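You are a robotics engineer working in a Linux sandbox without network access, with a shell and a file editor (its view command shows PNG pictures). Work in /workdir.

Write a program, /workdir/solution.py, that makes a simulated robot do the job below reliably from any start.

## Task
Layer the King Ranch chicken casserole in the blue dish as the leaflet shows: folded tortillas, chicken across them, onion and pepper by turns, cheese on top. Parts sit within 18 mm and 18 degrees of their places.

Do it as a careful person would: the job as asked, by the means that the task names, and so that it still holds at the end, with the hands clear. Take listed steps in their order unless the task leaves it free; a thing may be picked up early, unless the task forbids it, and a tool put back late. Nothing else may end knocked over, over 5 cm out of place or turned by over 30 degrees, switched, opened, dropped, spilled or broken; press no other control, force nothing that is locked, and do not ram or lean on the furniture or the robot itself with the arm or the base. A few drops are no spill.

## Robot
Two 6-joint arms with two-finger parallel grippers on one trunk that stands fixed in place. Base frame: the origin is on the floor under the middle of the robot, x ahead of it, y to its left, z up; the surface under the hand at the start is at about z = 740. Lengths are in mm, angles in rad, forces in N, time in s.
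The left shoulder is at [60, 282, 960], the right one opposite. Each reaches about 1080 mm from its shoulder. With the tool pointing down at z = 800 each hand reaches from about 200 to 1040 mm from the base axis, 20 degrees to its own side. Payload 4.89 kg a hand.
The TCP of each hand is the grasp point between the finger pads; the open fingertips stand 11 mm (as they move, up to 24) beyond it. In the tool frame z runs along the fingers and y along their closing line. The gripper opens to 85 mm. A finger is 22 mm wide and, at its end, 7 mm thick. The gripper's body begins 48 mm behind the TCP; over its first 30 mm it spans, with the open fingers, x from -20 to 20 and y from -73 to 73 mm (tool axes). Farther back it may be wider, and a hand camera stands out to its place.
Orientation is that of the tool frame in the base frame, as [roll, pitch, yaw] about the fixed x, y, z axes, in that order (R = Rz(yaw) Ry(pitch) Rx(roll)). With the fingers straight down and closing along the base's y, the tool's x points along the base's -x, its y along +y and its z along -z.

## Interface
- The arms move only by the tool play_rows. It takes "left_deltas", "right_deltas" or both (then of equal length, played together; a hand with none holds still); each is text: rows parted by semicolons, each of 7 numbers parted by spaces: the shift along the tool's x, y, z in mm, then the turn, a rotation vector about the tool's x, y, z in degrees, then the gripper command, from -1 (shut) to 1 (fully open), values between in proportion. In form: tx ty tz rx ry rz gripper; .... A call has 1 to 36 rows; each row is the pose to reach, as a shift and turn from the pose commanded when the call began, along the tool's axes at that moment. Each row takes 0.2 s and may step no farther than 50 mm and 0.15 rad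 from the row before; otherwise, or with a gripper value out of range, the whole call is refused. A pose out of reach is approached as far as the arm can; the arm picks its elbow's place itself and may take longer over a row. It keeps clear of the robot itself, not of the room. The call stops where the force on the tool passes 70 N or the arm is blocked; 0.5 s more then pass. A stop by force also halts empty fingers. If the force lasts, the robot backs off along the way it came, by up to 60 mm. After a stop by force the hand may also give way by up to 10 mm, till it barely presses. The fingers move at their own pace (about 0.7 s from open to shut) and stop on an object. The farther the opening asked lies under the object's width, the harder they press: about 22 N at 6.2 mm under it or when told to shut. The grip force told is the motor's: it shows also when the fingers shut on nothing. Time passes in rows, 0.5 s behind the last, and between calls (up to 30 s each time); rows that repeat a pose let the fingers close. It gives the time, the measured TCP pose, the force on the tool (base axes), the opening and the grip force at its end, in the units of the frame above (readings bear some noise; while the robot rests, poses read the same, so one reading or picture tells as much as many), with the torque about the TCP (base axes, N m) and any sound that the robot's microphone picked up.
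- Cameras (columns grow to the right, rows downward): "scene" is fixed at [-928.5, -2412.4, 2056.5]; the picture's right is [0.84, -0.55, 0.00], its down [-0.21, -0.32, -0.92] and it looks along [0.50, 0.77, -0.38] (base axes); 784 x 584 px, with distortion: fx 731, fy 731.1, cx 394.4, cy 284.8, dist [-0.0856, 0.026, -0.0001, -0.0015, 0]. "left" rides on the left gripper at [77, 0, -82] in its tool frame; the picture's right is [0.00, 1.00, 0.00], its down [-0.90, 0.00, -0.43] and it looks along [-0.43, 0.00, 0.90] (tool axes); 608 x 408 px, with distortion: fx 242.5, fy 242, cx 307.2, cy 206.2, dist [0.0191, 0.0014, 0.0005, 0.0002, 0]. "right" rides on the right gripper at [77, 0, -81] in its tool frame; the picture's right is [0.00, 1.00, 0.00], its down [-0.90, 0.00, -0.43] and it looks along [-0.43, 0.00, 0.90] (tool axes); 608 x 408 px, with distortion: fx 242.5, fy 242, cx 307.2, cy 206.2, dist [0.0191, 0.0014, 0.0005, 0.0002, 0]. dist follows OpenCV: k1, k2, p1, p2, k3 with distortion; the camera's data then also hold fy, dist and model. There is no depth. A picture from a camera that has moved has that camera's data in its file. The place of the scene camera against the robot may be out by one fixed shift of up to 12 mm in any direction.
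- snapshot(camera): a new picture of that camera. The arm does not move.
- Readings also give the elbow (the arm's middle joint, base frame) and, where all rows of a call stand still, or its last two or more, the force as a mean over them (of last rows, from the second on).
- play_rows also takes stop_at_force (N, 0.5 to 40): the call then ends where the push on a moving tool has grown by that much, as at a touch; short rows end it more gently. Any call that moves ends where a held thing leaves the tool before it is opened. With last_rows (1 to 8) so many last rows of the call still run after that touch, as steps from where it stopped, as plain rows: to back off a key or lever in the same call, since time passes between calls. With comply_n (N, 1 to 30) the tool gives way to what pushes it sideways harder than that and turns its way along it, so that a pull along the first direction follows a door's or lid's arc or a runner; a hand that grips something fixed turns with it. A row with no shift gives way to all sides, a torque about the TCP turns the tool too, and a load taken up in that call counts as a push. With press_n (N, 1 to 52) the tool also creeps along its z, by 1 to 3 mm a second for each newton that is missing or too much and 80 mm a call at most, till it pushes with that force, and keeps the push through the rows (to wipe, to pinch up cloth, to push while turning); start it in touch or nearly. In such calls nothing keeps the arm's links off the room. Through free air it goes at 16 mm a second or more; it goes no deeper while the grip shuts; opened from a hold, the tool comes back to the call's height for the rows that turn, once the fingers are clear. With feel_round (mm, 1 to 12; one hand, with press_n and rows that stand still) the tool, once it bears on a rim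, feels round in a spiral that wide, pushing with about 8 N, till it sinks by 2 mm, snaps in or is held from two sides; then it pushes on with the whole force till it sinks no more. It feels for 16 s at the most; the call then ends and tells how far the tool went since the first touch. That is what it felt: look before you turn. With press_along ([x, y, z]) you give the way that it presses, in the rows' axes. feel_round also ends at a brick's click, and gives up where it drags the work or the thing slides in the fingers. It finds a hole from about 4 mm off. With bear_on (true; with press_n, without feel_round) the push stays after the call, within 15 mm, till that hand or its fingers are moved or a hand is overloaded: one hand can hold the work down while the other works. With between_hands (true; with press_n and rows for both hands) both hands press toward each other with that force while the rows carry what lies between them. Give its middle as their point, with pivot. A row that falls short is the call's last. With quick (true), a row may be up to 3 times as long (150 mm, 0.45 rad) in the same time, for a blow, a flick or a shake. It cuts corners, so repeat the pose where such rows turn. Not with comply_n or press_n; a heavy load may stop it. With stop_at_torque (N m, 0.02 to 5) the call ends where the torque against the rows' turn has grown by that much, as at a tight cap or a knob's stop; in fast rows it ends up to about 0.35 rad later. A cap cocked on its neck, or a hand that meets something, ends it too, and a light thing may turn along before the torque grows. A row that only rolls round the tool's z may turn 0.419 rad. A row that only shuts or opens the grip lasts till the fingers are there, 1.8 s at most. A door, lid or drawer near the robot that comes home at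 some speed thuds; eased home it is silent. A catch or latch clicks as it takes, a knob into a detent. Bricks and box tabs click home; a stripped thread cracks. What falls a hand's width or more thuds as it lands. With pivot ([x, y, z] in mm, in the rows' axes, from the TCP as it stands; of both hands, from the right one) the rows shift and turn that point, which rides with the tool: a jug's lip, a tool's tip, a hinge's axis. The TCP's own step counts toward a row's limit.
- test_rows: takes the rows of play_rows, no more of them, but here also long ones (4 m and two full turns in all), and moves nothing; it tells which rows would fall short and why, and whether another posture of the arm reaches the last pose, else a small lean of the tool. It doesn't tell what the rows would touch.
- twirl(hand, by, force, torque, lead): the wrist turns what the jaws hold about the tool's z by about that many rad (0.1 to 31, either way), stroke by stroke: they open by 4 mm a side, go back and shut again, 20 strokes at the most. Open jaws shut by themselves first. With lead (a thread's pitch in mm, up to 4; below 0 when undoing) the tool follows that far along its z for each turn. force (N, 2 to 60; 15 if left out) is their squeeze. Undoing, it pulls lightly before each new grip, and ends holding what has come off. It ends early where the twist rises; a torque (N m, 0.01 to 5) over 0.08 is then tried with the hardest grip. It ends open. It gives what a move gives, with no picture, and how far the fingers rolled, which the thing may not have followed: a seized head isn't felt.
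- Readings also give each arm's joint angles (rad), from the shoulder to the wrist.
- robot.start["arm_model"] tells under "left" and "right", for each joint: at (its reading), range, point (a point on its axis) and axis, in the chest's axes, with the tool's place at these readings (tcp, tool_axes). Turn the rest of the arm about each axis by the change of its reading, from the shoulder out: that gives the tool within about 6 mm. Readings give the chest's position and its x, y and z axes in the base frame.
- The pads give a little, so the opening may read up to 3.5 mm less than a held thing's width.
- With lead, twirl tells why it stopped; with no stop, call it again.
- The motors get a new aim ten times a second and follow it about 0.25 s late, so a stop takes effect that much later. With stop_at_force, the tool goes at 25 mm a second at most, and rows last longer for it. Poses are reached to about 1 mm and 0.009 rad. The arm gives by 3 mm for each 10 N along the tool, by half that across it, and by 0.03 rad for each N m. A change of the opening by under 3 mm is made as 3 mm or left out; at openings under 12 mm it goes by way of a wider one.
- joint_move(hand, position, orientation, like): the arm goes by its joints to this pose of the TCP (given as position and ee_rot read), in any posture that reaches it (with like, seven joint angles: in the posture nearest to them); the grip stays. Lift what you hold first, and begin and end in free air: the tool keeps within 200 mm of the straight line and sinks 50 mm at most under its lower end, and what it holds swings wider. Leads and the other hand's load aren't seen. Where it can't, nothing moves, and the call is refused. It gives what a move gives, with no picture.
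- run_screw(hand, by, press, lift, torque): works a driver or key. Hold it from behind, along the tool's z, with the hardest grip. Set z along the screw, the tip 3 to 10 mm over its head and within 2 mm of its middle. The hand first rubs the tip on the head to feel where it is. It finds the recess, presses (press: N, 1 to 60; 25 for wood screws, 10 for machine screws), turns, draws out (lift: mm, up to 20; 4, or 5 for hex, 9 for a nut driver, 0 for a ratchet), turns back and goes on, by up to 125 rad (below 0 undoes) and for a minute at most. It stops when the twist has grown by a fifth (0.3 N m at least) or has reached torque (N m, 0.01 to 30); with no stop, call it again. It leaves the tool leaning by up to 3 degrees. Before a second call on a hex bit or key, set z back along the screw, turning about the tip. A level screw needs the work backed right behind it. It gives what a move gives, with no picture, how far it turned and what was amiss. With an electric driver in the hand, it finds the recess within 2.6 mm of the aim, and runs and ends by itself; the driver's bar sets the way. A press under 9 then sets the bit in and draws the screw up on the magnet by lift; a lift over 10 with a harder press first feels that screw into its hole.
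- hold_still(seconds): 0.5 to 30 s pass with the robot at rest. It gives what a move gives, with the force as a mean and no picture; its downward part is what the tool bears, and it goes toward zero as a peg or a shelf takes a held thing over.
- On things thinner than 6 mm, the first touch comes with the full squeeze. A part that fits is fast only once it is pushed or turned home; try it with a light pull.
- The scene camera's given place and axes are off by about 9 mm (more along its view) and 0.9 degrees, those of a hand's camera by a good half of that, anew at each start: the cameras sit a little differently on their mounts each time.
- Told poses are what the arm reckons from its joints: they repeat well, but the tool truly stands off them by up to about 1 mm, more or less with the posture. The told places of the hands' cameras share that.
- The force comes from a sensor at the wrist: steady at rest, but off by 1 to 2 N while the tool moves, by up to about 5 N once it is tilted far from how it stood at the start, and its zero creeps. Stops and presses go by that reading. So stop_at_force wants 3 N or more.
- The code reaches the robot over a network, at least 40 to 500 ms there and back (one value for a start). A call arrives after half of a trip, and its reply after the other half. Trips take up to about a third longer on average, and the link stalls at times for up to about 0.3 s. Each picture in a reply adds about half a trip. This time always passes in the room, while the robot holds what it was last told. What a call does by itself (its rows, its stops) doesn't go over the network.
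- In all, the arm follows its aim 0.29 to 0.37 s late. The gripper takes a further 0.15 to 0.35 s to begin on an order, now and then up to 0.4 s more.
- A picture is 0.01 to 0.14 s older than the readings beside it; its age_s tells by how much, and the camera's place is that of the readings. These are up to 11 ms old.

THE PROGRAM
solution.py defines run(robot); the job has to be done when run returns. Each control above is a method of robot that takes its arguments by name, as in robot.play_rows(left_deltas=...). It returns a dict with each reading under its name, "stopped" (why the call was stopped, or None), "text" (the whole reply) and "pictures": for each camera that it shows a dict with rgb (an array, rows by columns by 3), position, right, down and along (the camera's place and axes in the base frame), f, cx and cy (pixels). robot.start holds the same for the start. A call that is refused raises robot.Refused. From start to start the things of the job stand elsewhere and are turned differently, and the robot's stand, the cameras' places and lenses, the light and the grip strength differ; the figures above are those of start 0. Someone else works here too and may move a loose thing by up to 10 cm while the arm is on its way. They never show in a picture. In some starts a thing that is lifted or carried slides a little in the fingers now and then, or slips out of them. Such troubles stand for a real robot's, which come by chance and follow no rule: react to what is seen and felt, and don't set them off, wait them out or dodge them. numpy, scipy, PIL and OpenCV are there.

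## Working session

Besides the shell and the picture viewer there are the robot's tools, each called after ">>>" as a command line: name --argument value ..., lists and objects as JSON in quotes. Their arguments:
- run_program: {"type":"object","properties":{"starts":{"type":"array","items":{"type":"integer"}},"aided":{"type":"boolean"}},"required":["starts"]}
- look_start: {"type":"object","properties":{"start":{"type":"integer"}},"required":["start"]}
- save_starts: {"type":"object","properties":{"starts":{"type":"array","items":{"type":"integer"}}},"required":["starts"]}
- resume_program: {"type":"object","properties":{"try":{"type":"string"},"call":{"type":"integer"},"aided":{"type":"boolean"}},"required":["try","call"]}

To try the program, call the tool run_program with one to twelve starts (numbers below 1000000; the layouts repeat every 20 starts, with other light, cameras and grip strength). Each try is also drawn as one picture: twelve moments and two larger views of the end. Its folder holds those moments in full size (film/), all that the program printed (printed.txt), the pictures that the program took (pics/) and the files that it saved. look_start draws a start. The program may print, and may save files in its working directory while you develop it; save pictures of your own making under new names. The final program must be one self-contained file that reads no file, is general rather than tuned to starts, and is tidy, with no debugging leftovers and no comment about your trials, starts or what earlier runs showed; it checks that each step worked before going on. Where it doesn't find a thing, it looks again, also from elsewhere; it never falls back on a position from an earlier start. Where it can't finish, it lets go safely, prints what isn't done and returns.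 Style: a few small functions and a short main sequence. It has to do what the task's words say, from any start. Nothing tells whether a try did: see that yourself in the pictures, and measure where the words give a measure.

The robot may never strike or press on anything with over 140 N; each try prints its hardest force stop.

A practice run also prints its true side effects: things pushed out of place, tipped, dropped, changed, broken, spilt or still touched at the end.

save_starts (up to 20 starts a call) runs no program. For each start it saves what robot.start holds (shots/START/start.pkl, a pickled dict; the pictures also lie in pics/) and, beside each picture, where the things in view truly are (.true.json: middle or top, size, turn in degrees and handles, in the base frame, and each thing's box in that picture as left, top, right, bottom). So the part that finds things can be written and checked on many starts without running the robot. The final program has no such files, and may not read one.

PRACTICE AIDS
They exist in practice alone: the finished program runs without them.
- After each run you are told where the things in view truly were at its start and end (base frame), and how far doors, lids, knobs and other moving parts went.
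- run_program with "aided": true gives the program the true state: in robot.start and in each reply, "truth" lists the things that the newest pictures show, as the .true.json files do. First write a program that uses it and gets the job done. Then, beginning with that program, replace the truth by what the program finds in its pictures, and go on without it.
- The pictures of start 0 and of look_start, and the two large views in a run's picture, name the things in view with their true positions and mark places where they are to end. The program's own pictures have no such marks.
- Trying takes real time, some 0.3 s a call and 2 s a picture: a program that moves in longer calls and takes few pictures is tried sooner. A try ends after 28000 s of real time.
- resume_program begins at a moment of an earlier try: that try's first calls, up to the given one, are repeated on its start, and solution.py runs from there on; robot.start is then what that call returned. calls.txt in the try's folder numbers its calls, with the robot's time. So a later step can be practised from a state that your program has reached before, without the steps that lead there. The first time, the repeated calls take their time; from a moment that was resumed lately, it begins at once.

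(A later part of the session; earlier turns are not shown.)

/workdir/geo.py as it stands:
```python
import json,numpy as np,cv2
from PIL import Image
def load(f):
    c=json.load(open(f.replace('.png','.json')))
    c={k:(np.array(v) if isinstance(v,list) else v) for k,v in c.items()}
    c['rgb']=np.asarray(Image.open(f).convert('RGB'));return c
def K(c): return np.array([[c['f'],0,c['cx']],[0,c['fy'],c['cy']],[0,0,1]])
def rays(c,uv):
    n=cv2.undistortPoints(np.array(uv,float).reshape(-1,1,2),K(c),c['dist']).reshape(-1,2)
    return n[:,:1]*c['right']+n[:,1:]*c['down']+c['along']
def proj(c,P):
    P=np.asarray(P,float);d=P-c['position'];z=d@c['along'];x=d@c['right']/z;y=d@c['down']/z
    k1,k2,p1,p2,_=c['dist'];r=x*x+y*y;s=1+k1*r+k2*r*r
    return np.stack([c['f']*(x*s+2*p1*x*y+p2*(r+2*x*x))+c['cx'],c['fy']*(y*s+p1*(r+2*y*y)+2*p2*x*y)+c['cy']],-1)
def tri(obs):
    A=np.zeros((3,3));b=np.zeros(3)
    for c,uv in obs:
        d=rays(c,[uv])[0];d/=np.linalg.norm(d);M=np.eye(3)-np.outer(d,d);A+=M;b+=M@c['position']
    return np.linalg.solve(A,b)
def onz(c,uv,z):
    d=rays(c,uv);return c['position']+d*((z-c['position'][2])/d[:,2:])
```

```bash
cd /workdir; cat > leafrect.py <<'E'
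from geo import *
import glob,sys
up=np.array([148,0,258.])/297.4
def rect(c,y0,y1,v0,v1,s):
    ys=np.arange(y0,y1,-1/s);vs=np.arange(v1,v0,-1/s)
    Y,V=np.meshgrid(ys,vs);P=np.array([872,0,748])+V[...,None]*up+Y[...,None]*np.array([0,1,0])
    uv=proj(c,P).astype(np.float32)
    return cv2.remap(c['rgb'],uv[...,0],uv[...,1],cv2.INTER_CUBIC)
E
python3 - <<'E'
from leafrect import *
fs=sorted(glob.glob('runs/004_start0/pics/*right.png'))[1:]
print(fs)
ims=[load(f)['rgb'][::-1,::-1] for f in fs];ims.append(ims[0]*0)
Image.fromarray(np.vstack([np.hstack(ims[i:i+2]) for i in range(0,10,2)])).save('/workdir/pics/leaf.png')
E
```

```text
['runs/004_start0/pics/006_right.png', 'runs/004_start0/pics/008_right.png', 'runs/004_start0/pics/011_right.png', 'runs/004_start0/pics/013_right.png', 'runs/004_start0/pics/015_right.png', 'runs/004_start0/pics/018_right.png', 'runs/004_start0/pics/020_right.png', 'runs/004_start0/pics/022_right.png', 'runs/004_start0/pics/025_right.png']
```

View /workdir/pics/leaf.png

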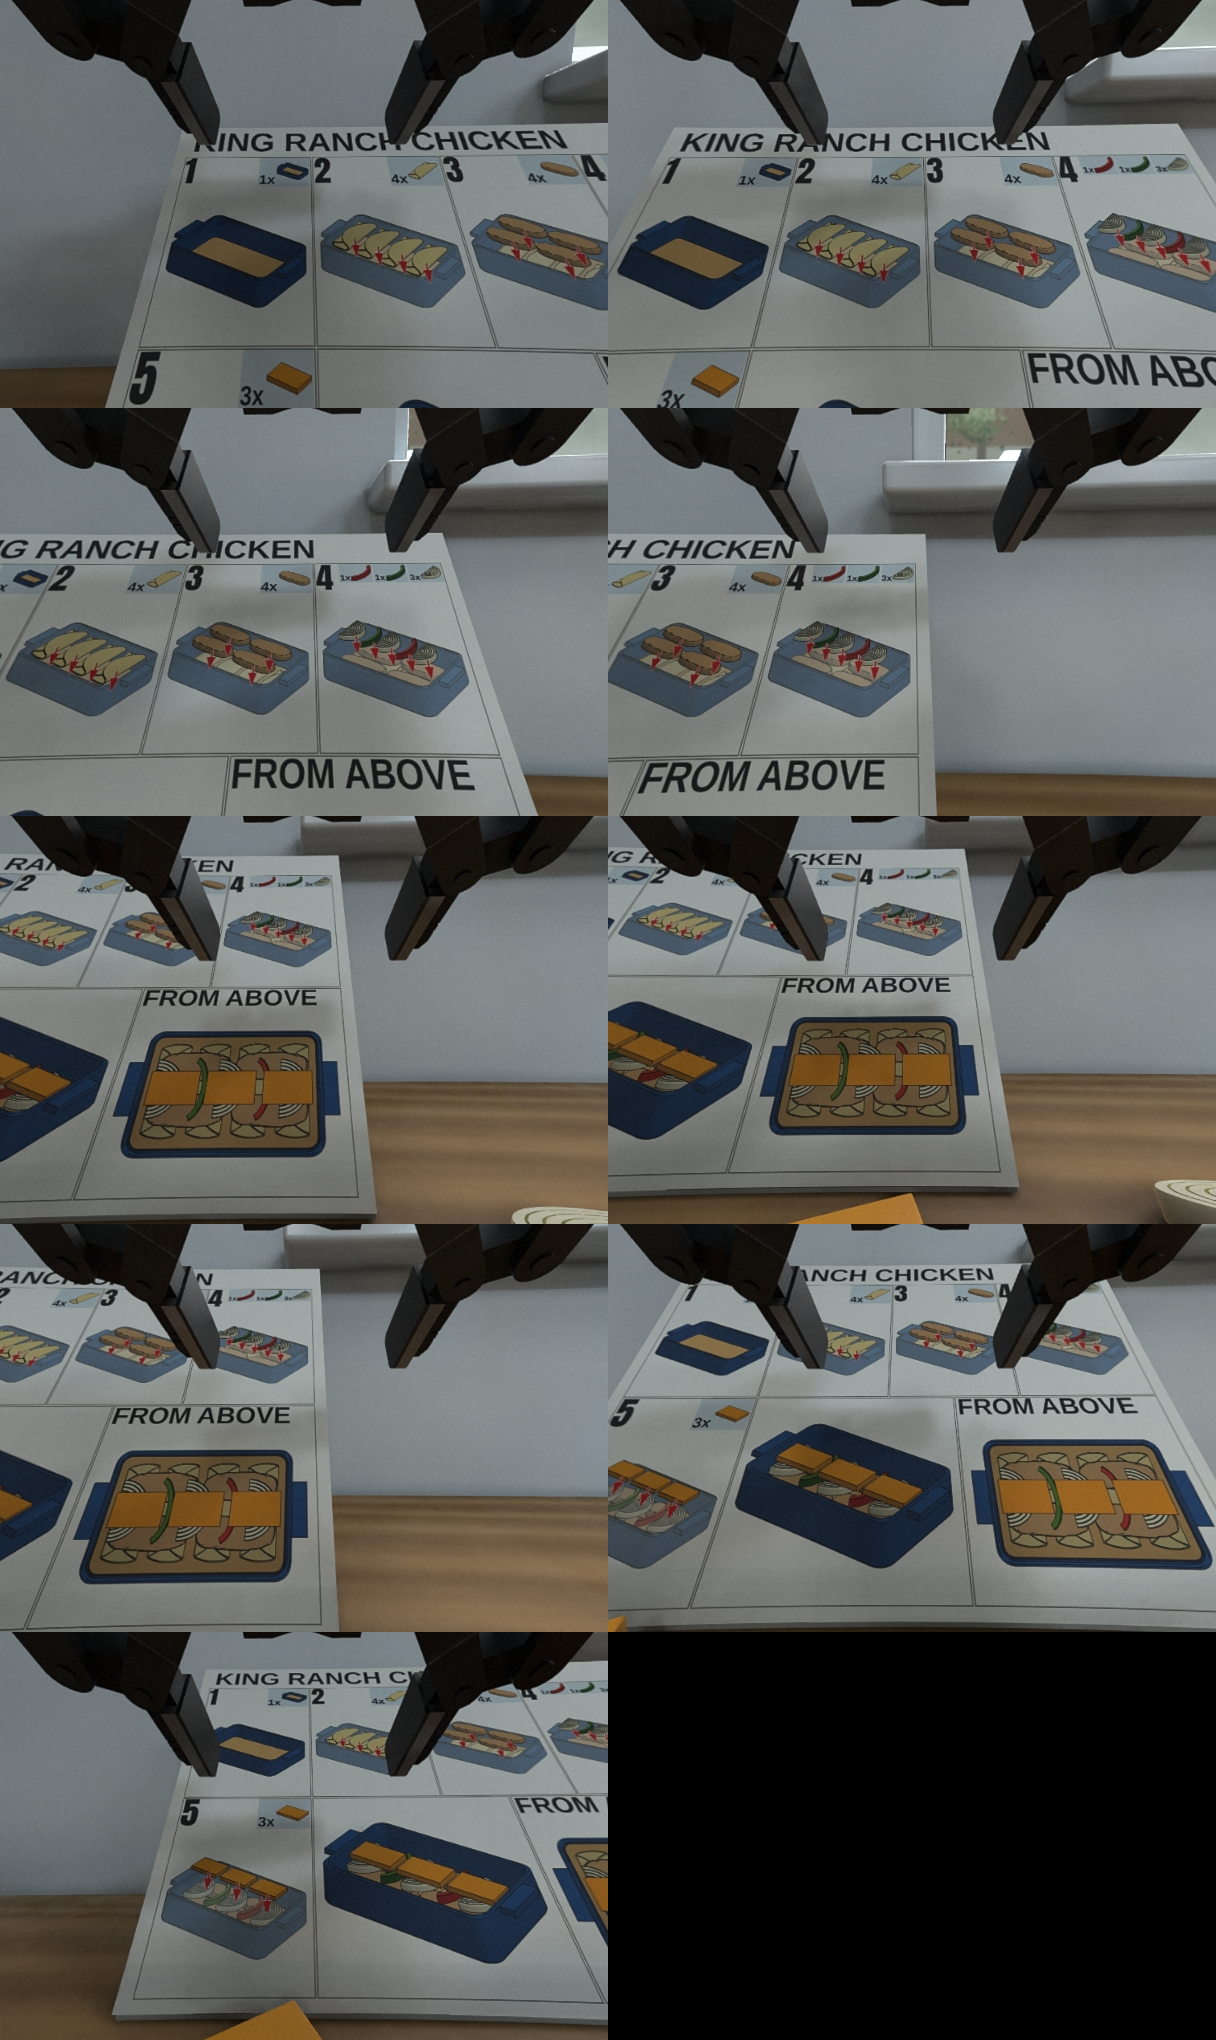

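```bash
cd /workdir; python3 - <<'E'
from leafrect import *
g=lambda n:load(f'runs/004_start0/pics/{n:03d}_right.png')
def fuse(ns,*a):
    ims=[rect(g(n),*a).astype(np.float32) for n in ns]
    ref=cv2.cvtColor(ims[0],cv2.COLOR_RGB2GRAY);out=[ims[0]]
    for im in ims[1:]:
        W=np.eye(3,dtype=np.float32)
        for sg in (15,5):
            _,W=cv2.findTransformECC(cv2.GaussianBlur(ref,(0,0),sg/3),cv2.GaussianBlur(cv2.cvtColor(im,cv2.COLOR_RGB2GRAY),(0,0),sg/3),W,cv2.MOTION_HOMOGRAPHY,(3,100,1e-6),None,5)
        out.append(cv2.warpPerspective(im,W,ref.shape[::-1],flags=cv2.INTER_CUBIC|cv2.WARP_INVERSE_MAP))
    m=np.mean(out,0);m=m+1.0*(m-cv2.GaussianBlur(m,(0,0),5))
    return np.clip(m*1.7,0,255).astype(np.uint8)
Image.fromarray(fuse([15,18,20,22],0,-135,15,115,10)).save('pics/above.png')
a=fuse([11,13,8],-28,-135,165,245,10);b=fuse([8,11,6],170,-35,165,245,6)
Image.fromarray(a).save('pics/step4.png');Image.fromarray(b).save('pics/step23.png')
E
```

```text
(no output)
```

View /workdir/pics/above.png

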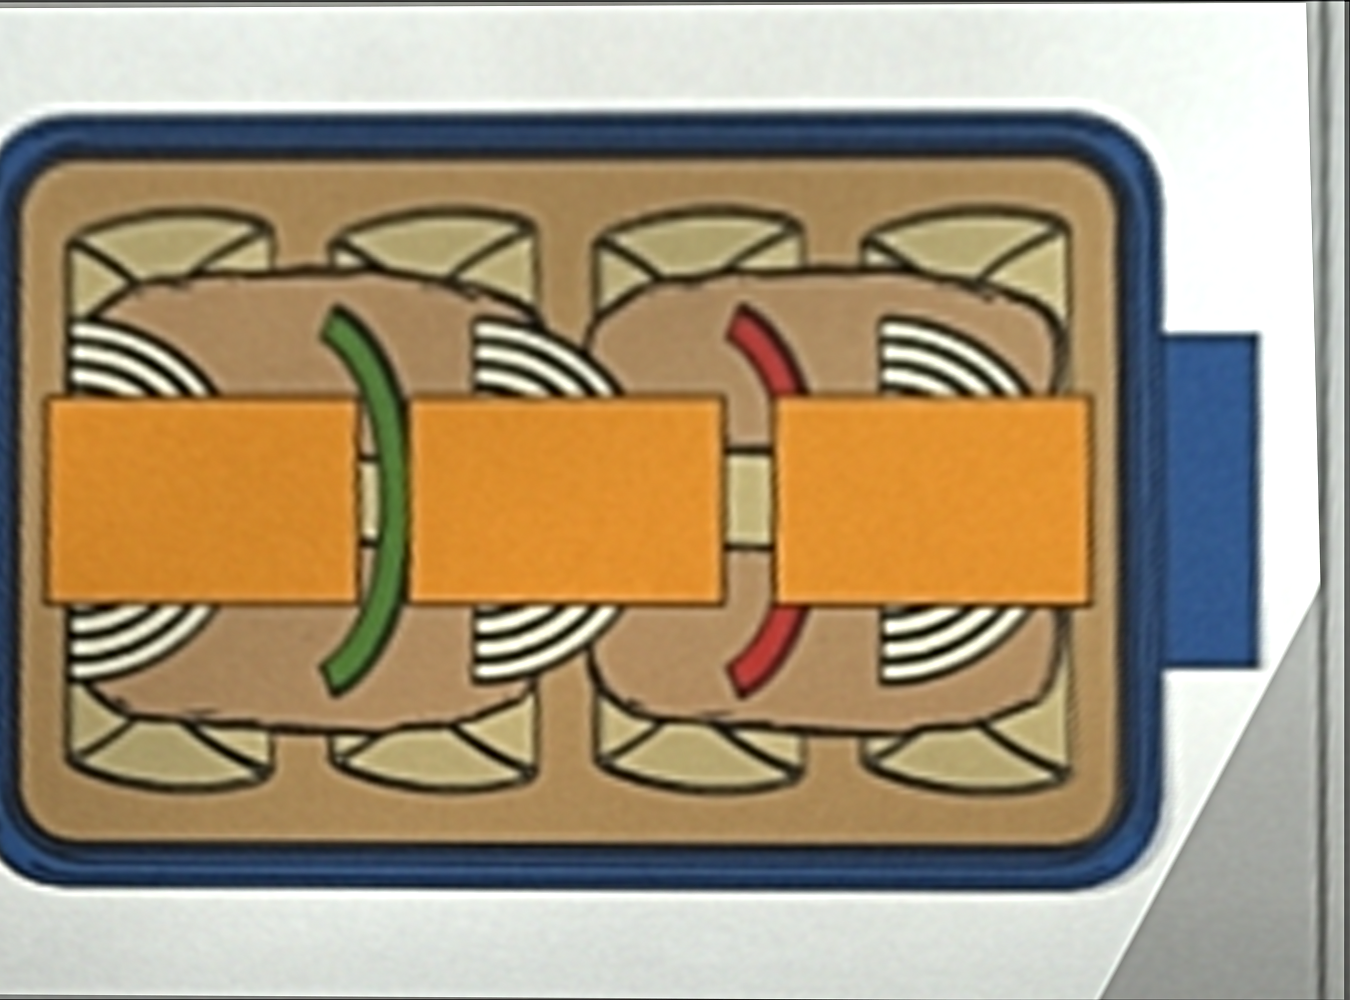

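View /workdir/pics/step4.png

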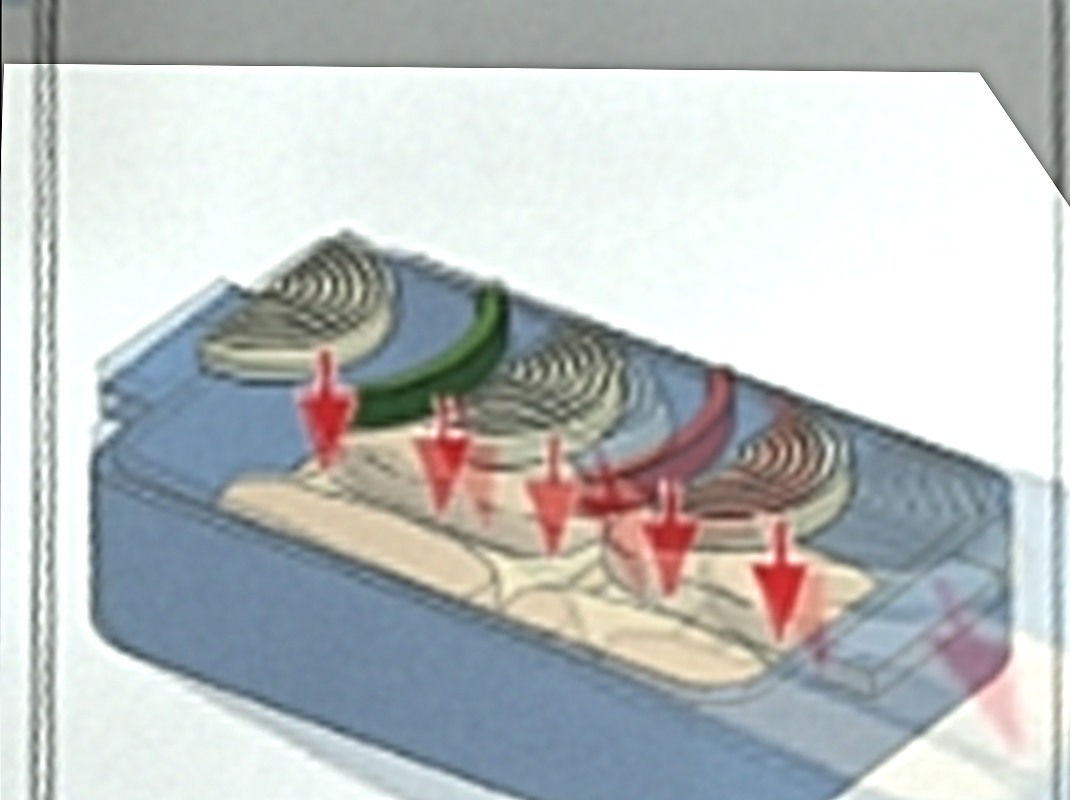

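View /workdir/pics/step23.png

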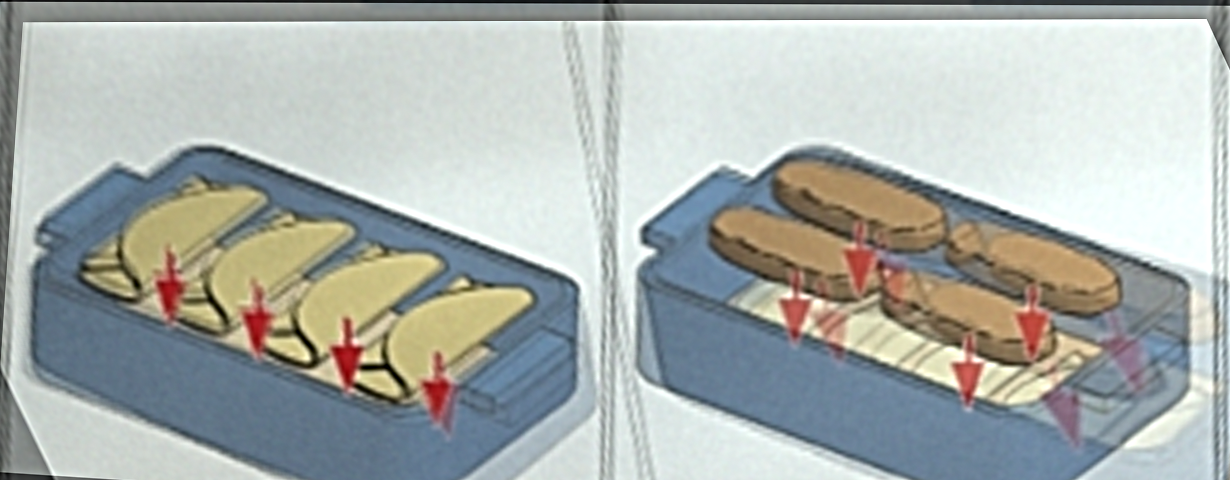

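```bash
cd /workdir; cat > base.py <<'E'
import numpy as np, pickle, json
from scipy.spatial.transform import Rotation as Rot
DOWN=np.diag([-1.,1.,-1.])
def ori(yaw=0,pitch=0,roll=0):
    return Rot.from_euler('ZYX',[yaw,-pitch,roll],degrees=True).as_matrix()@DOWN
class Arm:
    def __init__(s,robot,side):
        s.robot=robot;s.side=side;s.g=85;s.read(robot.start)
    def read(s,o):
        s.o=o;s.p=np.array(o[s.side+'_position']);s.R=Rot.from_matrix(Rot.from_euler('xyz',o[s.side+'_ee_rot']).as_matrix()).as_matrix()
    def go(s,p=None,R=None,g=None,step=40,hold=1,**k):
        p=s.p if p is None else p
        R=s.R if R is None else R
        g=s.g if g is None else g
        d=s.R.T@(np.array(p,float)-s.p); r=Rot.from_matrix(s.R.T@R).as_rotvec()
        n=int(max(np.linalg.norm(d)/step,np.linalg.norm(r)/0.12))+1
        rows=';'.join(' '.join('%.3f'%v for v in [*(d*i/n),*np.degrees(r*i/n),g/42.5-1]) for i in list(range(1,n+1))+[n]*hold)
        o=s.robot.play_rows(**{s.side+'_deltas':rows},**k)
        s.read(o);s.g=g
        print(s.side,o['time_s'],o['stopped'],np.round(p,1).tolist(),'->',o[s.side+'_position'],o[s.side+'_ee_rot'],'F',o[s.side+'_wrist_force'],'w',g,o[s.side+'_gripper_width'],o[s.side+'_gripper_force'])
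        return o
E
cp base.py solution.py; cat >> solution.py <<'E'
def run(robot):
    L=Arm(robot,'left');R=Arm(robot,'right')
    R.go([550,-250,1150])
    L.go([600,150,1020])
    L.go([600,60,1020],ori(-90,0));L.go([600,30,1020],ori(-90,90))
    R.go([600,-100,1200],ori(90,0))
    R.go([600,130,1180],ori(90,-10))
    for g in (85,56,46,16,0):
        L.go(g=g,hold=6);robot.snapshot(camera='right')
    L.go(g=85,hold=5)
    R.go([600,130,1230],ori(90,-10))
    L.go(R=L.R@Rot.from_euler('z',90,degrees=True).as_matrix());robot.snapshot(camera='right')
    R.go([600,-100,1200],ori(90,0));R.go([550,-300,1100],ori(0,0))
    L.go([600,30,1020],ori(-90,90));L.go([600,60,1020],ori(-90,0));L.go([590,70,900],ori(0,0),g=0)
    L.go([590,70,810]);o=L.go([590,70,760],step=3,stop_at_force=4);print(o['text'])
    L.go([590,70,880]);L.go([590-88,70,880]);o=L.go([590-88,70,800],step=3,stop_at_force=4)
    L.go([502,70,900]);L.go([650,335,800]);o=L.go([650,335,760],step=3,stop_at_force=4)
    L.go([650,335,900])
E
```

```text
(no output)
```

>>> run_program --starts '[0]' --aided true

```text
start 0: the program crashed; ended at 76 s after 33 calls; force stops 1, the hardest at 92 N; side effects: none; picture: runs/005_start0/film.png
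truly, at the start (base frame, mm): folded tortilla middle [565.0, 295.0, 761.0], turned -90.0 degrees; folded tortilla middle [565.0, 375.0, 761.0], turned -90.0 degrees; folded tortilla middle [735.0, 295.0, 761.0], turned -90.0 degrees; folded tortilla middle [776.0, 383.0, 761.0], turned 89.0 degrees; chicken piece middle [437.0, -189.0, 749.0], turned 81.0 degrees; chicken piece middle [610.0, -186.0, 763.0], turned -90.0 degrees; chicken piece middle [690.0, -186.0, 763.0], turned -90.0 degrees; chicken piece middle [770.0, -186.0, 763.0], turned -90.0 degrees; half onion slice middle [532.0, -233.0, 761.0], turned 170.0 degrees; half onion slice middle [650.0, -298.0, 761.0], turned -90.0 degrees; half onion slice middle [840.0, -224.0, 757.0], turned 10.0 degrees; green pepper strip middle [564.0, 487.0, 758.0], turned -169.0 degrees; red pepper strip middle [793.0, 493.0, 757.0], turned -52.0 degrees; cheese slice middle [805.0, 185.0, 759.0], turned 30.0 degrees; cheese slice middle [763.0, 74.0, 759.0], turned 180.0 degrees; cheese slice middle [803.0, -53.0, 759.0], turned 107.0 degrees
truly, at the end (base frame, mm): folded tortilla middle [565.0, 295.0, 761.0], turned -90.0 degrees; folded tortilla middle [565.0, 375.0, 761.0], turned -90.0 degrees; folded tortilla middle [735.0, 295.0, 761.0], turned -90.0 degrees; folded tortilla middle [776.0, 383.0, 761.0], turned 89.0 degrees; chicken piece middle [437.0, -189.0, 749.0], turned 81.0 degrees; chicken piece middle [610.0, -186.0, 763.0], turned -90.0 degrees; chicken piece middle [690.0, -186.0, 763.0], turned -90.0 degrees; chicken piece middle [770.0, -186.0, 763.0], turned -90.0 degrees; half onion slice middle [532.0, -233.0, 761.0], turned 170.0 degrees; half onion slice middle [650.0, -298.0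, 761.0], turned -90.0 degrees; half onion slice middle [840.0, -224.0, 757.0], turned 10.0 degrees; green pepper strip middle [564.0, 487.0, 758.0], turned -169.0 degrees; cheese slice middle [805.0, 185.0, 759.0], turned 30.0 degrees; cheese slice middle [763.0, 74.0, 759.0], turned 180.0 degrees; cheese slice middle [803.0, -53.0, 759.0], turned 107.0 degrees; blue casserole dish middle [580.0, 70.0, 790.0], turned -90.0 degrees
38]
left_wrist_force: [0.6, 1.5, 1.6]
left_torque: [-0.22, 0.07, 0.02]
left_gripper_width: 0.0
left_gripper_force: 13.9
left_joint angles: [0.372, 0.618, 0.0, 1.744, 2.36, 1.573, 0.375]
left_elbow: [286.8, 323.8, 1306.3]
right_position: [550.3, -299.9, 1099.4]
right_ee_rot: [3.141, 0.0, 3.138]
right_wrist_force: [0.1, -0.6, 0.3]
right_torque: [0.06, 0.02, 0.0]
right_gripper_width: 85.2
right_gripper_force: 0.1
right_joint angles: [-0.028, -0.007, 0.0, 1.688, 1.681, 1.571, -0.024]
right_elbow: [57.2, -413.0, 1385.1]
left joints allow a turn about the tool's z of: [3.316, -2.618]
chest position: [0.1, 0.0, 960.1]
chest axes: [[1.0, 0.0, 0.0], [0.0, 1.0, 0.0], [0.0, 0.0, 1.0]]
stopped in row 11 (left hand): the force on the tool changed by as much as was asked; the commanded pose now lies on the row's line, as far along as the tool got
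left 66.5 None [590, 70, 880] -> [590.1, 70.6, 880.0] [3.14, 0.0, -3.138] F [0.8, 0.8, -0.2] w 0 0.0 13.9
left 68.3 None [502, 70, 880] -> [501.5, 70.1, 879.9] [3.14, 0.0, -3.138] F [0.0, 0.5, 0.4] w 0 0.0 13.6
left 71.6 stopped in row 12 (left hand): the force on the tool changed by as much as was asked; the commanded pose now lies on the row's line, as far along as the tool got [502, 70, 800] -> [501.9, 70.2, 849.8] [3.14, -0.002, -3.138] F [0.9, 0.4, 0.6] w 0 0.0 13.8
left 73.2 None [502, 70, 900] -> [501.9, 70.0, 899.6] [3.14, -0.002, -3.138] F [1.3, 0.4, 0.2] w 0 0.0 14.0
left 75.2 stopped in row 6 (left hand): the force on the tool passed its limit at 92 N (the readings are from after the stop); the commanded pose is now the measured one [650, 335, 800] -> [577.9, 204.3, 849.7] [-3.135, -0.009, -3.138] F [-0.4, 0.5, 1.7] w 0 0.0 13.6
Traceback (most recent call last):
  File "solution.py", line 38, in run
    L.go([502,70,900]);L.go([650,335,800]);o=L.go([650,335,760],step=3,stop_at_force=4)
                                             ~~~~^^^^^^^^^^^^^^^^^^^^^^^^^^^^^^^^^^^^^^
  File "solution.py", line 18, in go
    o=s.robot.play_rows(**{s.side+'_deltas':rows},**k)
Refused: the rows must be a list of 1 to 36 entries
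```

```bash
cd /workdir; grep -E '^(left|right) [0-9]' runs/005_start0/printed.txt | cut -c1-260 | sed 's/the commanded pose now lies.*got//' | tail -22; python3 - <<'E'
from geo import *
import glob
fs=sorted(glob.glob('runs/005_start0/pics/*right.png'))[1:]
print(fs)
ims=[load(f)['rgb'] for f in fs]
ims=[np.clip(255*(i/255.)**0.55,0,255).astype(np.uint8) for i in ims]
Image.fromarray(np.vstack([np.hstack(ims[i:i+2]) for i in range(0,6,2)])).save('/workdir/pics/grip.png')
E
```

```text
right 16.1 None [600, -100, 1200] -> [599.9, -99.4, 1199.6] [-3.138, -0.004, -1.569] F [-0.3, -0.5, 0.1] w 85 85.2 0.1
right 18.4 None [600, 130, 1180] -> [599.6, 105.5, 1182.5] [-3.141, -0.152, -1.571] F [0.5, -0.2, 0.5] w 85 85.2 0.1
left 20.8 None [600.5, 31.2, 1019.5] -> [600.5, 31.3, 1019.5] [-3.13, 1.541, 1.578] F [1.0, 0.4, -1.8] w 85 85.2 0.0
left 24.2 None [600.5, 31.3, 1019.5] -> [600.5, 31.3, 1019.5] [-3.129, 1.541, 1.576] F [1.3, 0.2, -1.8] w 56 56.4 0.1
left 27.5 None [600.5, 31.3, 1019.5] -> [600.5, 31.3, 1019.5] [-3.131, 1.541, 1.576] F [1.1, 0.3, -1.8] w 46 46.3 0.0
left 30.9 None [600.5, 31.3, 1019.5] -> [600.5, 31.3, 1019.5] [-3.133, 1.541, 1.574] F [0.9, 0.4, -1.6] w 16 16.3 0.0
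left 34.2 None [600.5, 31.3, 1019.5] -> [600.5, 31.3, 1019.5] [-3.133, 1.541, 1.574] F [1.1, 0.3, -1.5] w 0 0.0 16.0
left 37.9 None [600.5, 31.3, 1019.5] -> [600.5, 31.4, 1019.5] [-3.136, 1.543, 1.571] F [1.0, 0.3, -1.7] w 85 84.7 0.1
right 39.0 None [600, 130, 1230] -> [598.7, 105.6, 1183.1] [-3.141, -0.152, -1.571] F [0.3, -0.3, -0.1] w 85 85.2 0.0
left 43.0 None [600.5, 31.4, 1019.5] -> [600.9, 30.8, 1020.4] [1.607, 0.0, -0.009] F [1.7, -0.1, -2.0] w 85 84.7 0.0
right 45.9 None [600, -100, 1200] -> [599.9, -100.1, 1200.2] [3.141, 0.0, -1.571] F [0.1, 0.0, 0.2] w 85 85.2 0.1
right 49.9 None [550, -300, 1100] -> [550.6, -299.8, 1099.3] [3.14, 0.0, 3.138] F [0.2, 0.2, 0.7] w 85 85.2 0.0
left 53.8 None [600, 30, 1020] -> [599.9, 31.3, 1019.7] [2.855, 1.564, 1.264] F [1.7, -0.4, -2.3] w 85 84.7 0.1
left 55.0 None [600, 60, 1020] -> [599.9, 31.3, 1019.7] [2.742, 1.564, 1.148] F [1.9, -0.3, -2.1] w 85 84.7 0.0
left 60.0 None [590, 70, 900] -> [589.4, 69.6, 899.9] [3.14, -0.002, -3.138] F [0.7, 0.3, -0.2] w 0 0.0 14.1
left 61.8 None [590, 70, 810] -> [590.8, 70.4, 810.4] [3.14, -0.002, -3.138] F [0.6, 0.7, 0.3] w 0 0.0 13.9
left 64.8 stopped in row 11 (left hand): the force on the tool changed by as much as was asked;  [590, 70, 760] -> [590.3, 69.5, 785.9] [3.14, -0.002, -3.138] F [0.6, 1.5, 1.6] w 0 0.0 
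left 66.5 None [590, 70, 880] -> [590.1, 70.6, 880.0] [3.14, 0.0, -3.138] F [0.8, 0.8, -0.2] w 0 0.0 13.9
left 68.3 None [502, 70, 880] -> [501.5, 70.1, 879.9] [3.14, 0.0, -3.138] F [0.0, 0.5, 0.4] w 0 0.0 13.6
left 71.6 stopped in row 12 (left hand): the force on the tool changed by as much as was asked;  [502, 70, 800] -> [501.9, 70.2, 849.8] [3.14, -0.002, -3.138] F [0.9, 0.4, 0.6] w 0 0.0 
left 73.2 None [502, 70, 900] -> [501.9, 70.0, 899.6] [3.14, -0.002, -3.138] F [1.3, 0.4, 0.2] w 0 0.0 14.0
left 75.2 stopped in row 6 (left hand): the force on the tool passed its limit at 92 N (the readings are from after the stop); the commanded pose is now the measured one [650, 335, 800] -> [577.9, 204.3, 849.7] [-3.135, -0.009, -3.138] F [-0.4, 0.5, 1.7] w 0 0
['runs/005_start0/pics/010_right.png', 'runs/005_start0/pics/013_right.png', 'runs/005_start0/pics/015_right.png', 'runs/005_start0/pics/018_right.png', 'runs/005_start0/pics/020_right.png', 'runs/005_start0/pics/026_right.png']
```

View /workdir/pics/grip.png

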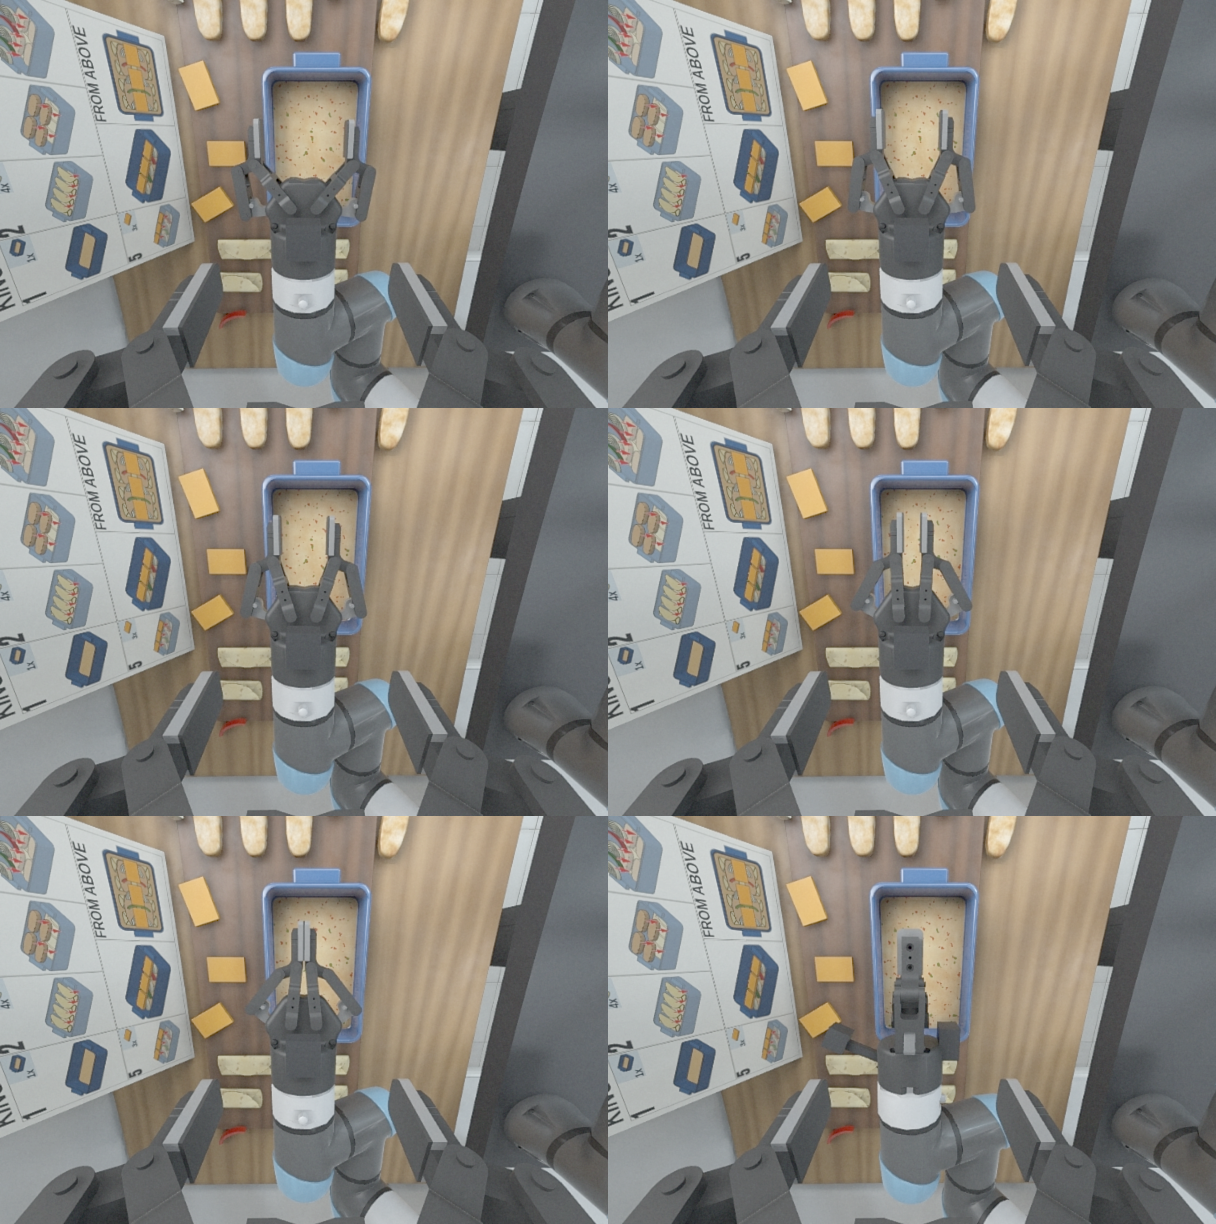

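```bash
cd /workdir; python3 - <<'E'
from geo import *
from scipy.spatial.transform import Rotation as Rot
out=[]
for n,p,e in ((10,[600.5,31.3,1019.5],[-3.13,1.541,1.578]),(13,[600.5,31.3,1019.5],[-3.13,1.541,1.578]),(18,[600.5,31.3,1019.5],[-3.13,1.541,1.578]),(26,[600.9,30.8,1020.4],[1.607,0,-0.009])):
    c=load(f'runs/005_start0/pics/{n:03d}_right.png');R=Rot.from_euler('xyz',e).as_matrix()
    s=3.5
    A,Z=np.meshgrid(np.arange(-110,110,1/s),np.arange(-150,40,1/s))
    T=np.stack([A*0-10,A,Z],-1) if n!=26 else np.stack([A,A*0,Z],-1)
    uv=proj(c,T@R.T+p).astype(np.float32)
    im=cv2.remap(c['rgb'],uv[...,0],uv[...,1],cv2.INTER_CUBIC);im=np.clip(255*(im/255.)**0.55,0,255).astype(np.uint8)
    for a in range(-100,101,20):
        x=int((a+110)*s);cv2.line(im,(x,0),(x,999),(255,0,0) if a==0 else (0,200,0),1);cv2.putText(im,str(a),(x+2,12),0,.4,(255,255,0))
    for z in range(-140,40,20):
        y=int((z+150)*s);cv2.line(im,(0,y),(999,y),(255,0,0) if z==0 else (0,200,0),1);cv2.putText(im,str(z),(2,y-2),0,.4,(255,255,0))
    out.append(im)
Image.fromarray(np.vstack([np.hstack(out[:2]),np.hstack(out[2:])])).save('pics/grip2.png')
E
```

```text
(no output)
```

View /workdir/pics/grip2.png

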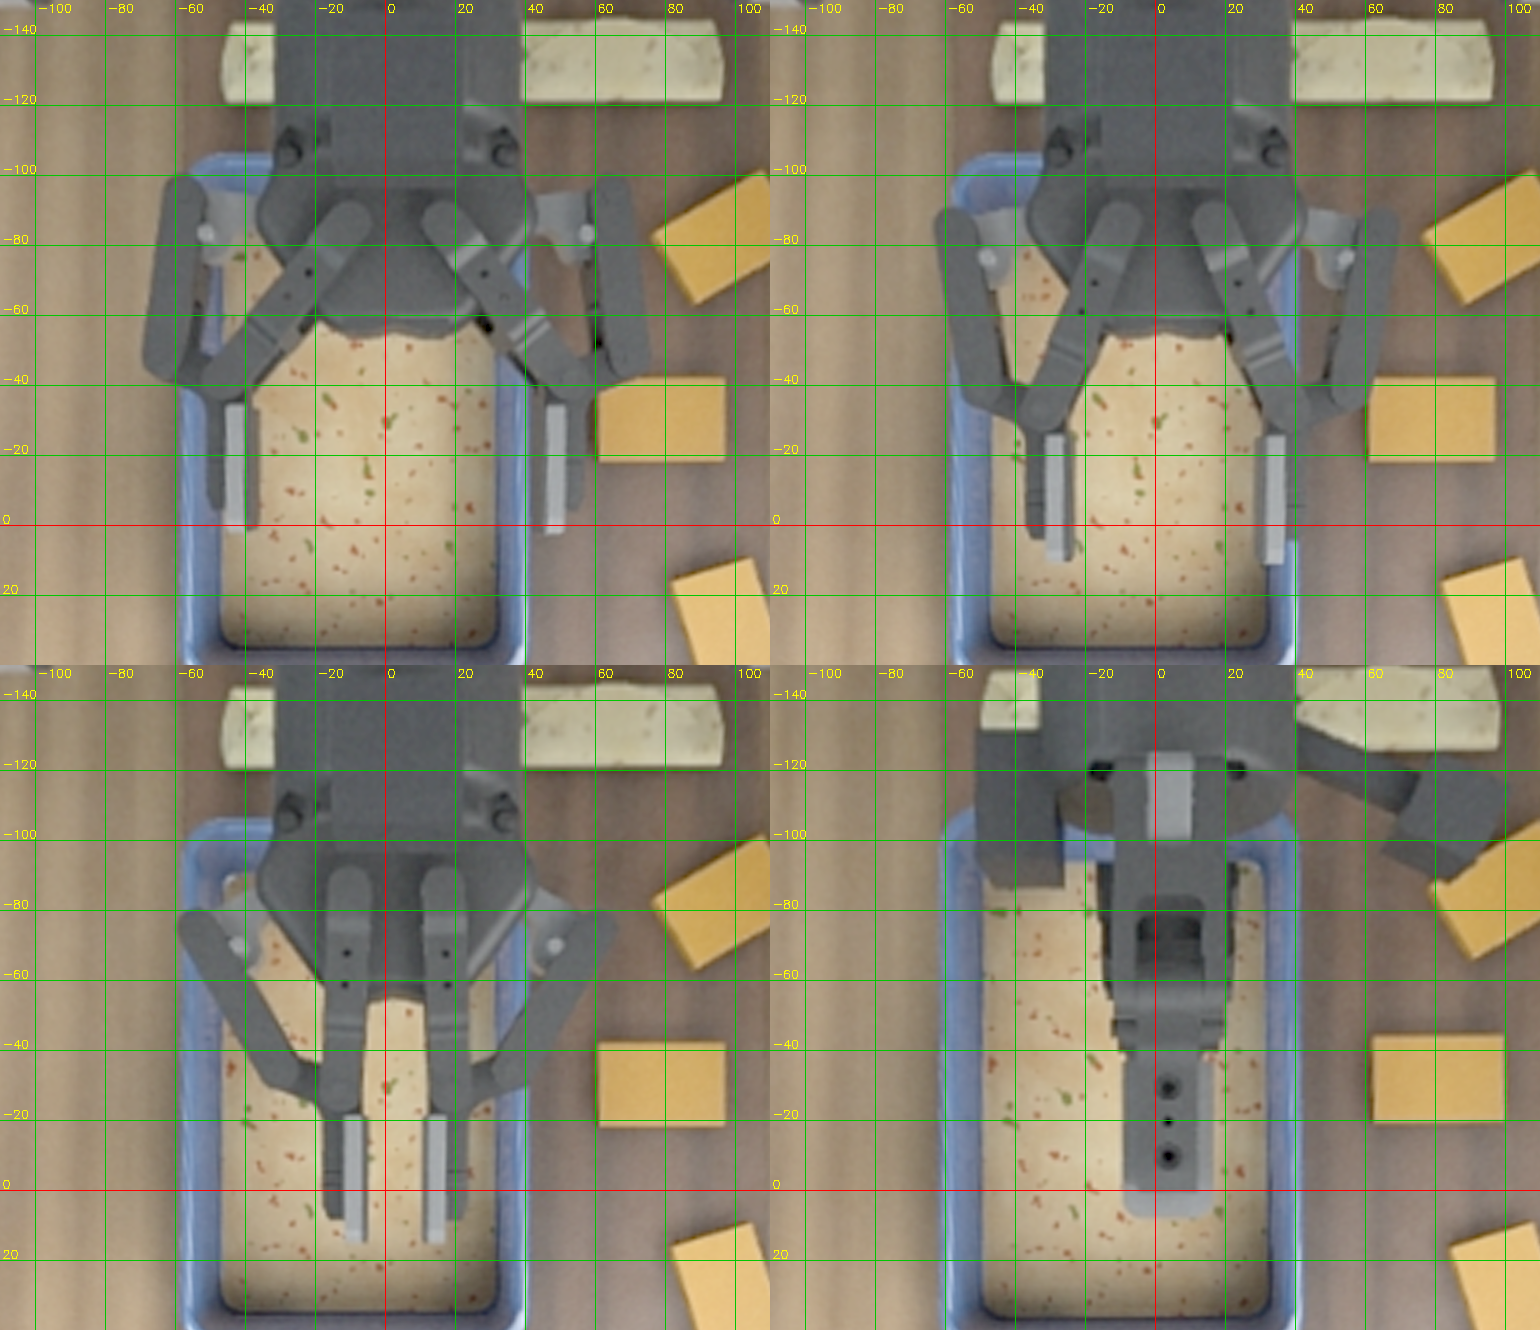

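```bash
cd /workdir; cp base.py solution.py; cat >> solution.py <<'E'
def tip(w): return 11+np.sqrt(57.5**2-(w/2-5.5)**2)-44
def test(A,x,y,yaw,w,ws,z=757):
    A.go([x,y,900],ori(yaw),g=min(85,w+16));A.go([x,y,z+tip(w)])
    for g in ws: A.go(g=g,hold=5)
    A.go([x,y,860]);o=A.robot.snapshot(camera=A.side)
    print([t for t in o['truth'] if t['centre'][2]>780])
    A.go([x,y,z+tip(w)+1]);A.go(g=min(85,w+16),hold=4);A.go([x,y,900])
def run(robot):
    L=Arm(robot,'left');R=Arm(robot,'right')
    R.go([600,-300,1000])
    test(L,565,375,0,50,[53,49,46])
    test(L,735,295,0,50,[53,49,0])
    test(R,610,-186,-90,45,[48,44,41])
    test(R,770,-186,-90,45,[48,44,0])
    test(R,650,-298,0,44,[47,43,0])
    test(R,803,-53,-73+90+90-180,50,[53,49,0])
    R.go([600,-300,1000],ori(0))
    L.go([600,70,950],ori(0));o=robot.snapshot(camera='left');print(o['truth'])
E
```

```text
(no output)
```

>>> run_program --starts '[0]' --aided true

```text
start 0: the program ran to its end; ended at 133 s after 64 calls; force stops 0; side effects: kr tortilla2 broken; picture: runs/006_start0/film.png
truly, at the start (base frame, mm): folded tortilla middle [565.0, 295.0, 761.0], turned -90.0 degrees; folded tortilla middle [565.0, 375.0, 761.0], turned -90.0 degrees; folded tortilla middle [735.0, 295.0, 761.0], turned -90.0 degrees; folded tortilla middle [776.0, 383.0, 761.0], turned 89.0 degrees; chicken piece middle [437.0, -189.0, 749.0], turned 81.0 degrees; chicken piece middle [610.0, -186.0, 763.0], turned -90.0 degrees; chicken piece middle [690.0, -186.0, 763.0], turned -90.0 degrees; chicken piece middle [770.0, -186.0, 763.0], turned -90.0 degrees; half onion slice middle [532.0, -233.0, 761.0], turned 170.0 degrees; half onion slice middle [650.0, -298.0, 761.0], turned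 -90.0 degrees; half onion slice middle [840.0, -224.0, 757.0], turned 10.0 degrees; green pepper strip middle [564.0, 487.0, 758.0], turned -169.0 degrees; red pepper strip middle [793.0, 493.0, 757.0], turned -52.0 degrees; cheese slice middle [805.0, 185.0, 759.0], turned 30.0 degrees; cheese slice middle [763.0, 74.0, 759.0], turned 180.0 degrees; cheese slice middle [803.0, -53.0, 759.0], turned 107.0 degrees
truly, at the end (base frame, mm): folded tortilla middle [565.0, 295.0, 761.0], turned -90.0 degrees; folded tortilla middle [565.0, 375.0, 761.0], turned -90.0 degrees; folded tortilla middle [734.0, 295.0, 761.0], turned -90.0 degrees; folded tortilla middle [776.0, 383.0, 761.0], turned 89.0 degrees; chicken piece middle [437.0, -189.0, 749.0], turned 81.0 degrees; chicken piece middle [611.0, -186.0, 763.0], turned -90.0 degrees; chicken piece middle [690.0, -186.0, 763.0], turned -90.0 degrees; chicken piece middle [771.0, -186.0, 763.0], turned -90.0 degrees; half onion slice middle [532.0, -233.0, 761.0], turned 170.0 degrees; half onion slice middle [650.0, -297.0, 761.0], turned -90.0 degrees; half onion slice middle [840.0, -224.0, 757.0], turned 10.0 degrees; green pepper strip middle [564.0, 487.0, 758.0], turned -169.0 degrees; red pepper strip middle [793.0, 493.0, 757.0], turned -52.0 degrees; cheese slice middle [805.0, 185.0, 759.0], turned 30.0 degrees; cheese slice middle [763.0, 74.0, 759.0], turned 180.0 degrees; cheese slice middle [803.0, -52.0, 759.0], turned 107.0 degrees
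7, 1000.2] [-3.138, 0.005, 3.134] F [1.1, -0.4, 0.0] w 66 66.5 0.0
left 132.6 None [600, 70, 950] -> [599.7, 70.5, 949.9] [3.141, 0.0, -3.141] F [0.5, 0.5, 0.4] w 66 65.5 0.1
[{'name': 'folded tortilla', 'centre': [565.0, 295.0, 761.0], 'size': [50.0, 141.0, 14.0], 'yaw': -90.0, 'tilt': 0, 'foot_top_z': [754.0, 768.0]}, {'name': 'folded tortilla', 'centre': [565.0, 375.0, 761.0], 'size': [50.0, 141.0, 14.0], 'yaw': -90.0, 'tilt': 0, 'foot_top_z': [754.0, 768.0]}, {'name': 'folded tortilla', 'centre': [734.0, 295.0, 761.0], 'size': [50.0, 141.0, 14.0], 'yaw': -90.0, 'tilt': 0, 'foot_top_z': [754.0, 768.0]}, {'name': 'folded tortilla', 'centre': [776.0, 383.0, 761.0], 'size': [50.0, 141.0, 14.0], 'yaw': 89.0, 'tilt': 0, 'foot_top_z': [754.0, 768.0]}, {'name': 'chicken piece', 'centre': [437.0, -189.0, 749.0], 'size': [115.0, 45.0, 18.0], 'yaw': 81.0, 'tilt': 0, 'foot_top_z': [740.0, 758.0]}, {'name': 'chicken piece', 'centre': [611.0, -186.0, 763.0], 'size': [115.0, 45.0, 18.0], 'yaw': -90.0, 'tilt': 0, 'foot_top_z': [754.0, 772.0]}, {'name': 'chicken piece', 'centre': [690.0, -186.0, 763.0], 'size': [115.0, 45.0, 18.0], 'yaw': -90.0, 'tilt': 0, 'foot_top_z': [754.0, 772.0]}, {'name': 'chicken piece', 'centre': [771.0, -186.0, 763.0], 'size': [115.0, 45.0, 18.0], 'yaw': -90.0, 'tilt': 0, 'foot_top_z': [754.0, 772.0]}, {'name': 'half onion slice', 'centre': [532.0, -233.0, 761.0], 'size': [44.0, 88.0, 14.0], 'yaw': 170.0, 'tilt': 0, 'foot_top_z': [754.0, 768.0]}, {'name': 'half onion slice', 'centre': [650.0, -297.0, 761.0], 'size': [44.0, 88.0, 14.0], 'yaw': -90.0, 'tilt': 0, 'foot_top_z': [754.0, 768.0]}, {'name': 'half onion slice', 'centre': [840.0, -224.0, 757.0], 'size': [44.0, 88.0, 14.0], 'yaw': 10.0, 'tilt': 28, 'foot_top_z': [737.0, 776.0]}, {'name': 'green pepper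 strip', 'centre': [564.0, 487.0, 758.0], 'size': [23.0, 95.0, 14.0], 'yaw': -169.0, 'tilt': 27, 'foot_top_z': [739.0, 778.0]}, {'name': 'red pepper strip', 'centre': [793.0, 493.0, 757.0], 'size': [23.0, 95.0, 14.0], 'yaw': -52.0, 'tilt': 18, 'foot_top_z': [739.0, 775.0]}, {'name': 'cheese slice', 'centre': [805.0, 185.0, 759.0], 'size': [76.0, 50.0, 10.0], 'yaw': 30.0, 'tilt': 0, 'foot_top_z': [754.0, 764.0]}, {'name': 'cheese slice', 'centre': [763.0, 74.0, 759.0], 'size': [76.0, 50.0, 10.0], 'yaw': 180.0, 'tilt': 0, 'foot_top_z': [754.0, 764.0]}, {'name': 'cheese slice', 'centre': [803.0, -52.0, 759.0], 'size': [76.0, 50.0, 10.0], 'yaw': 107.0, 'tilt': 0, 'foot_top_z': [754.0, 764.0]}]
```

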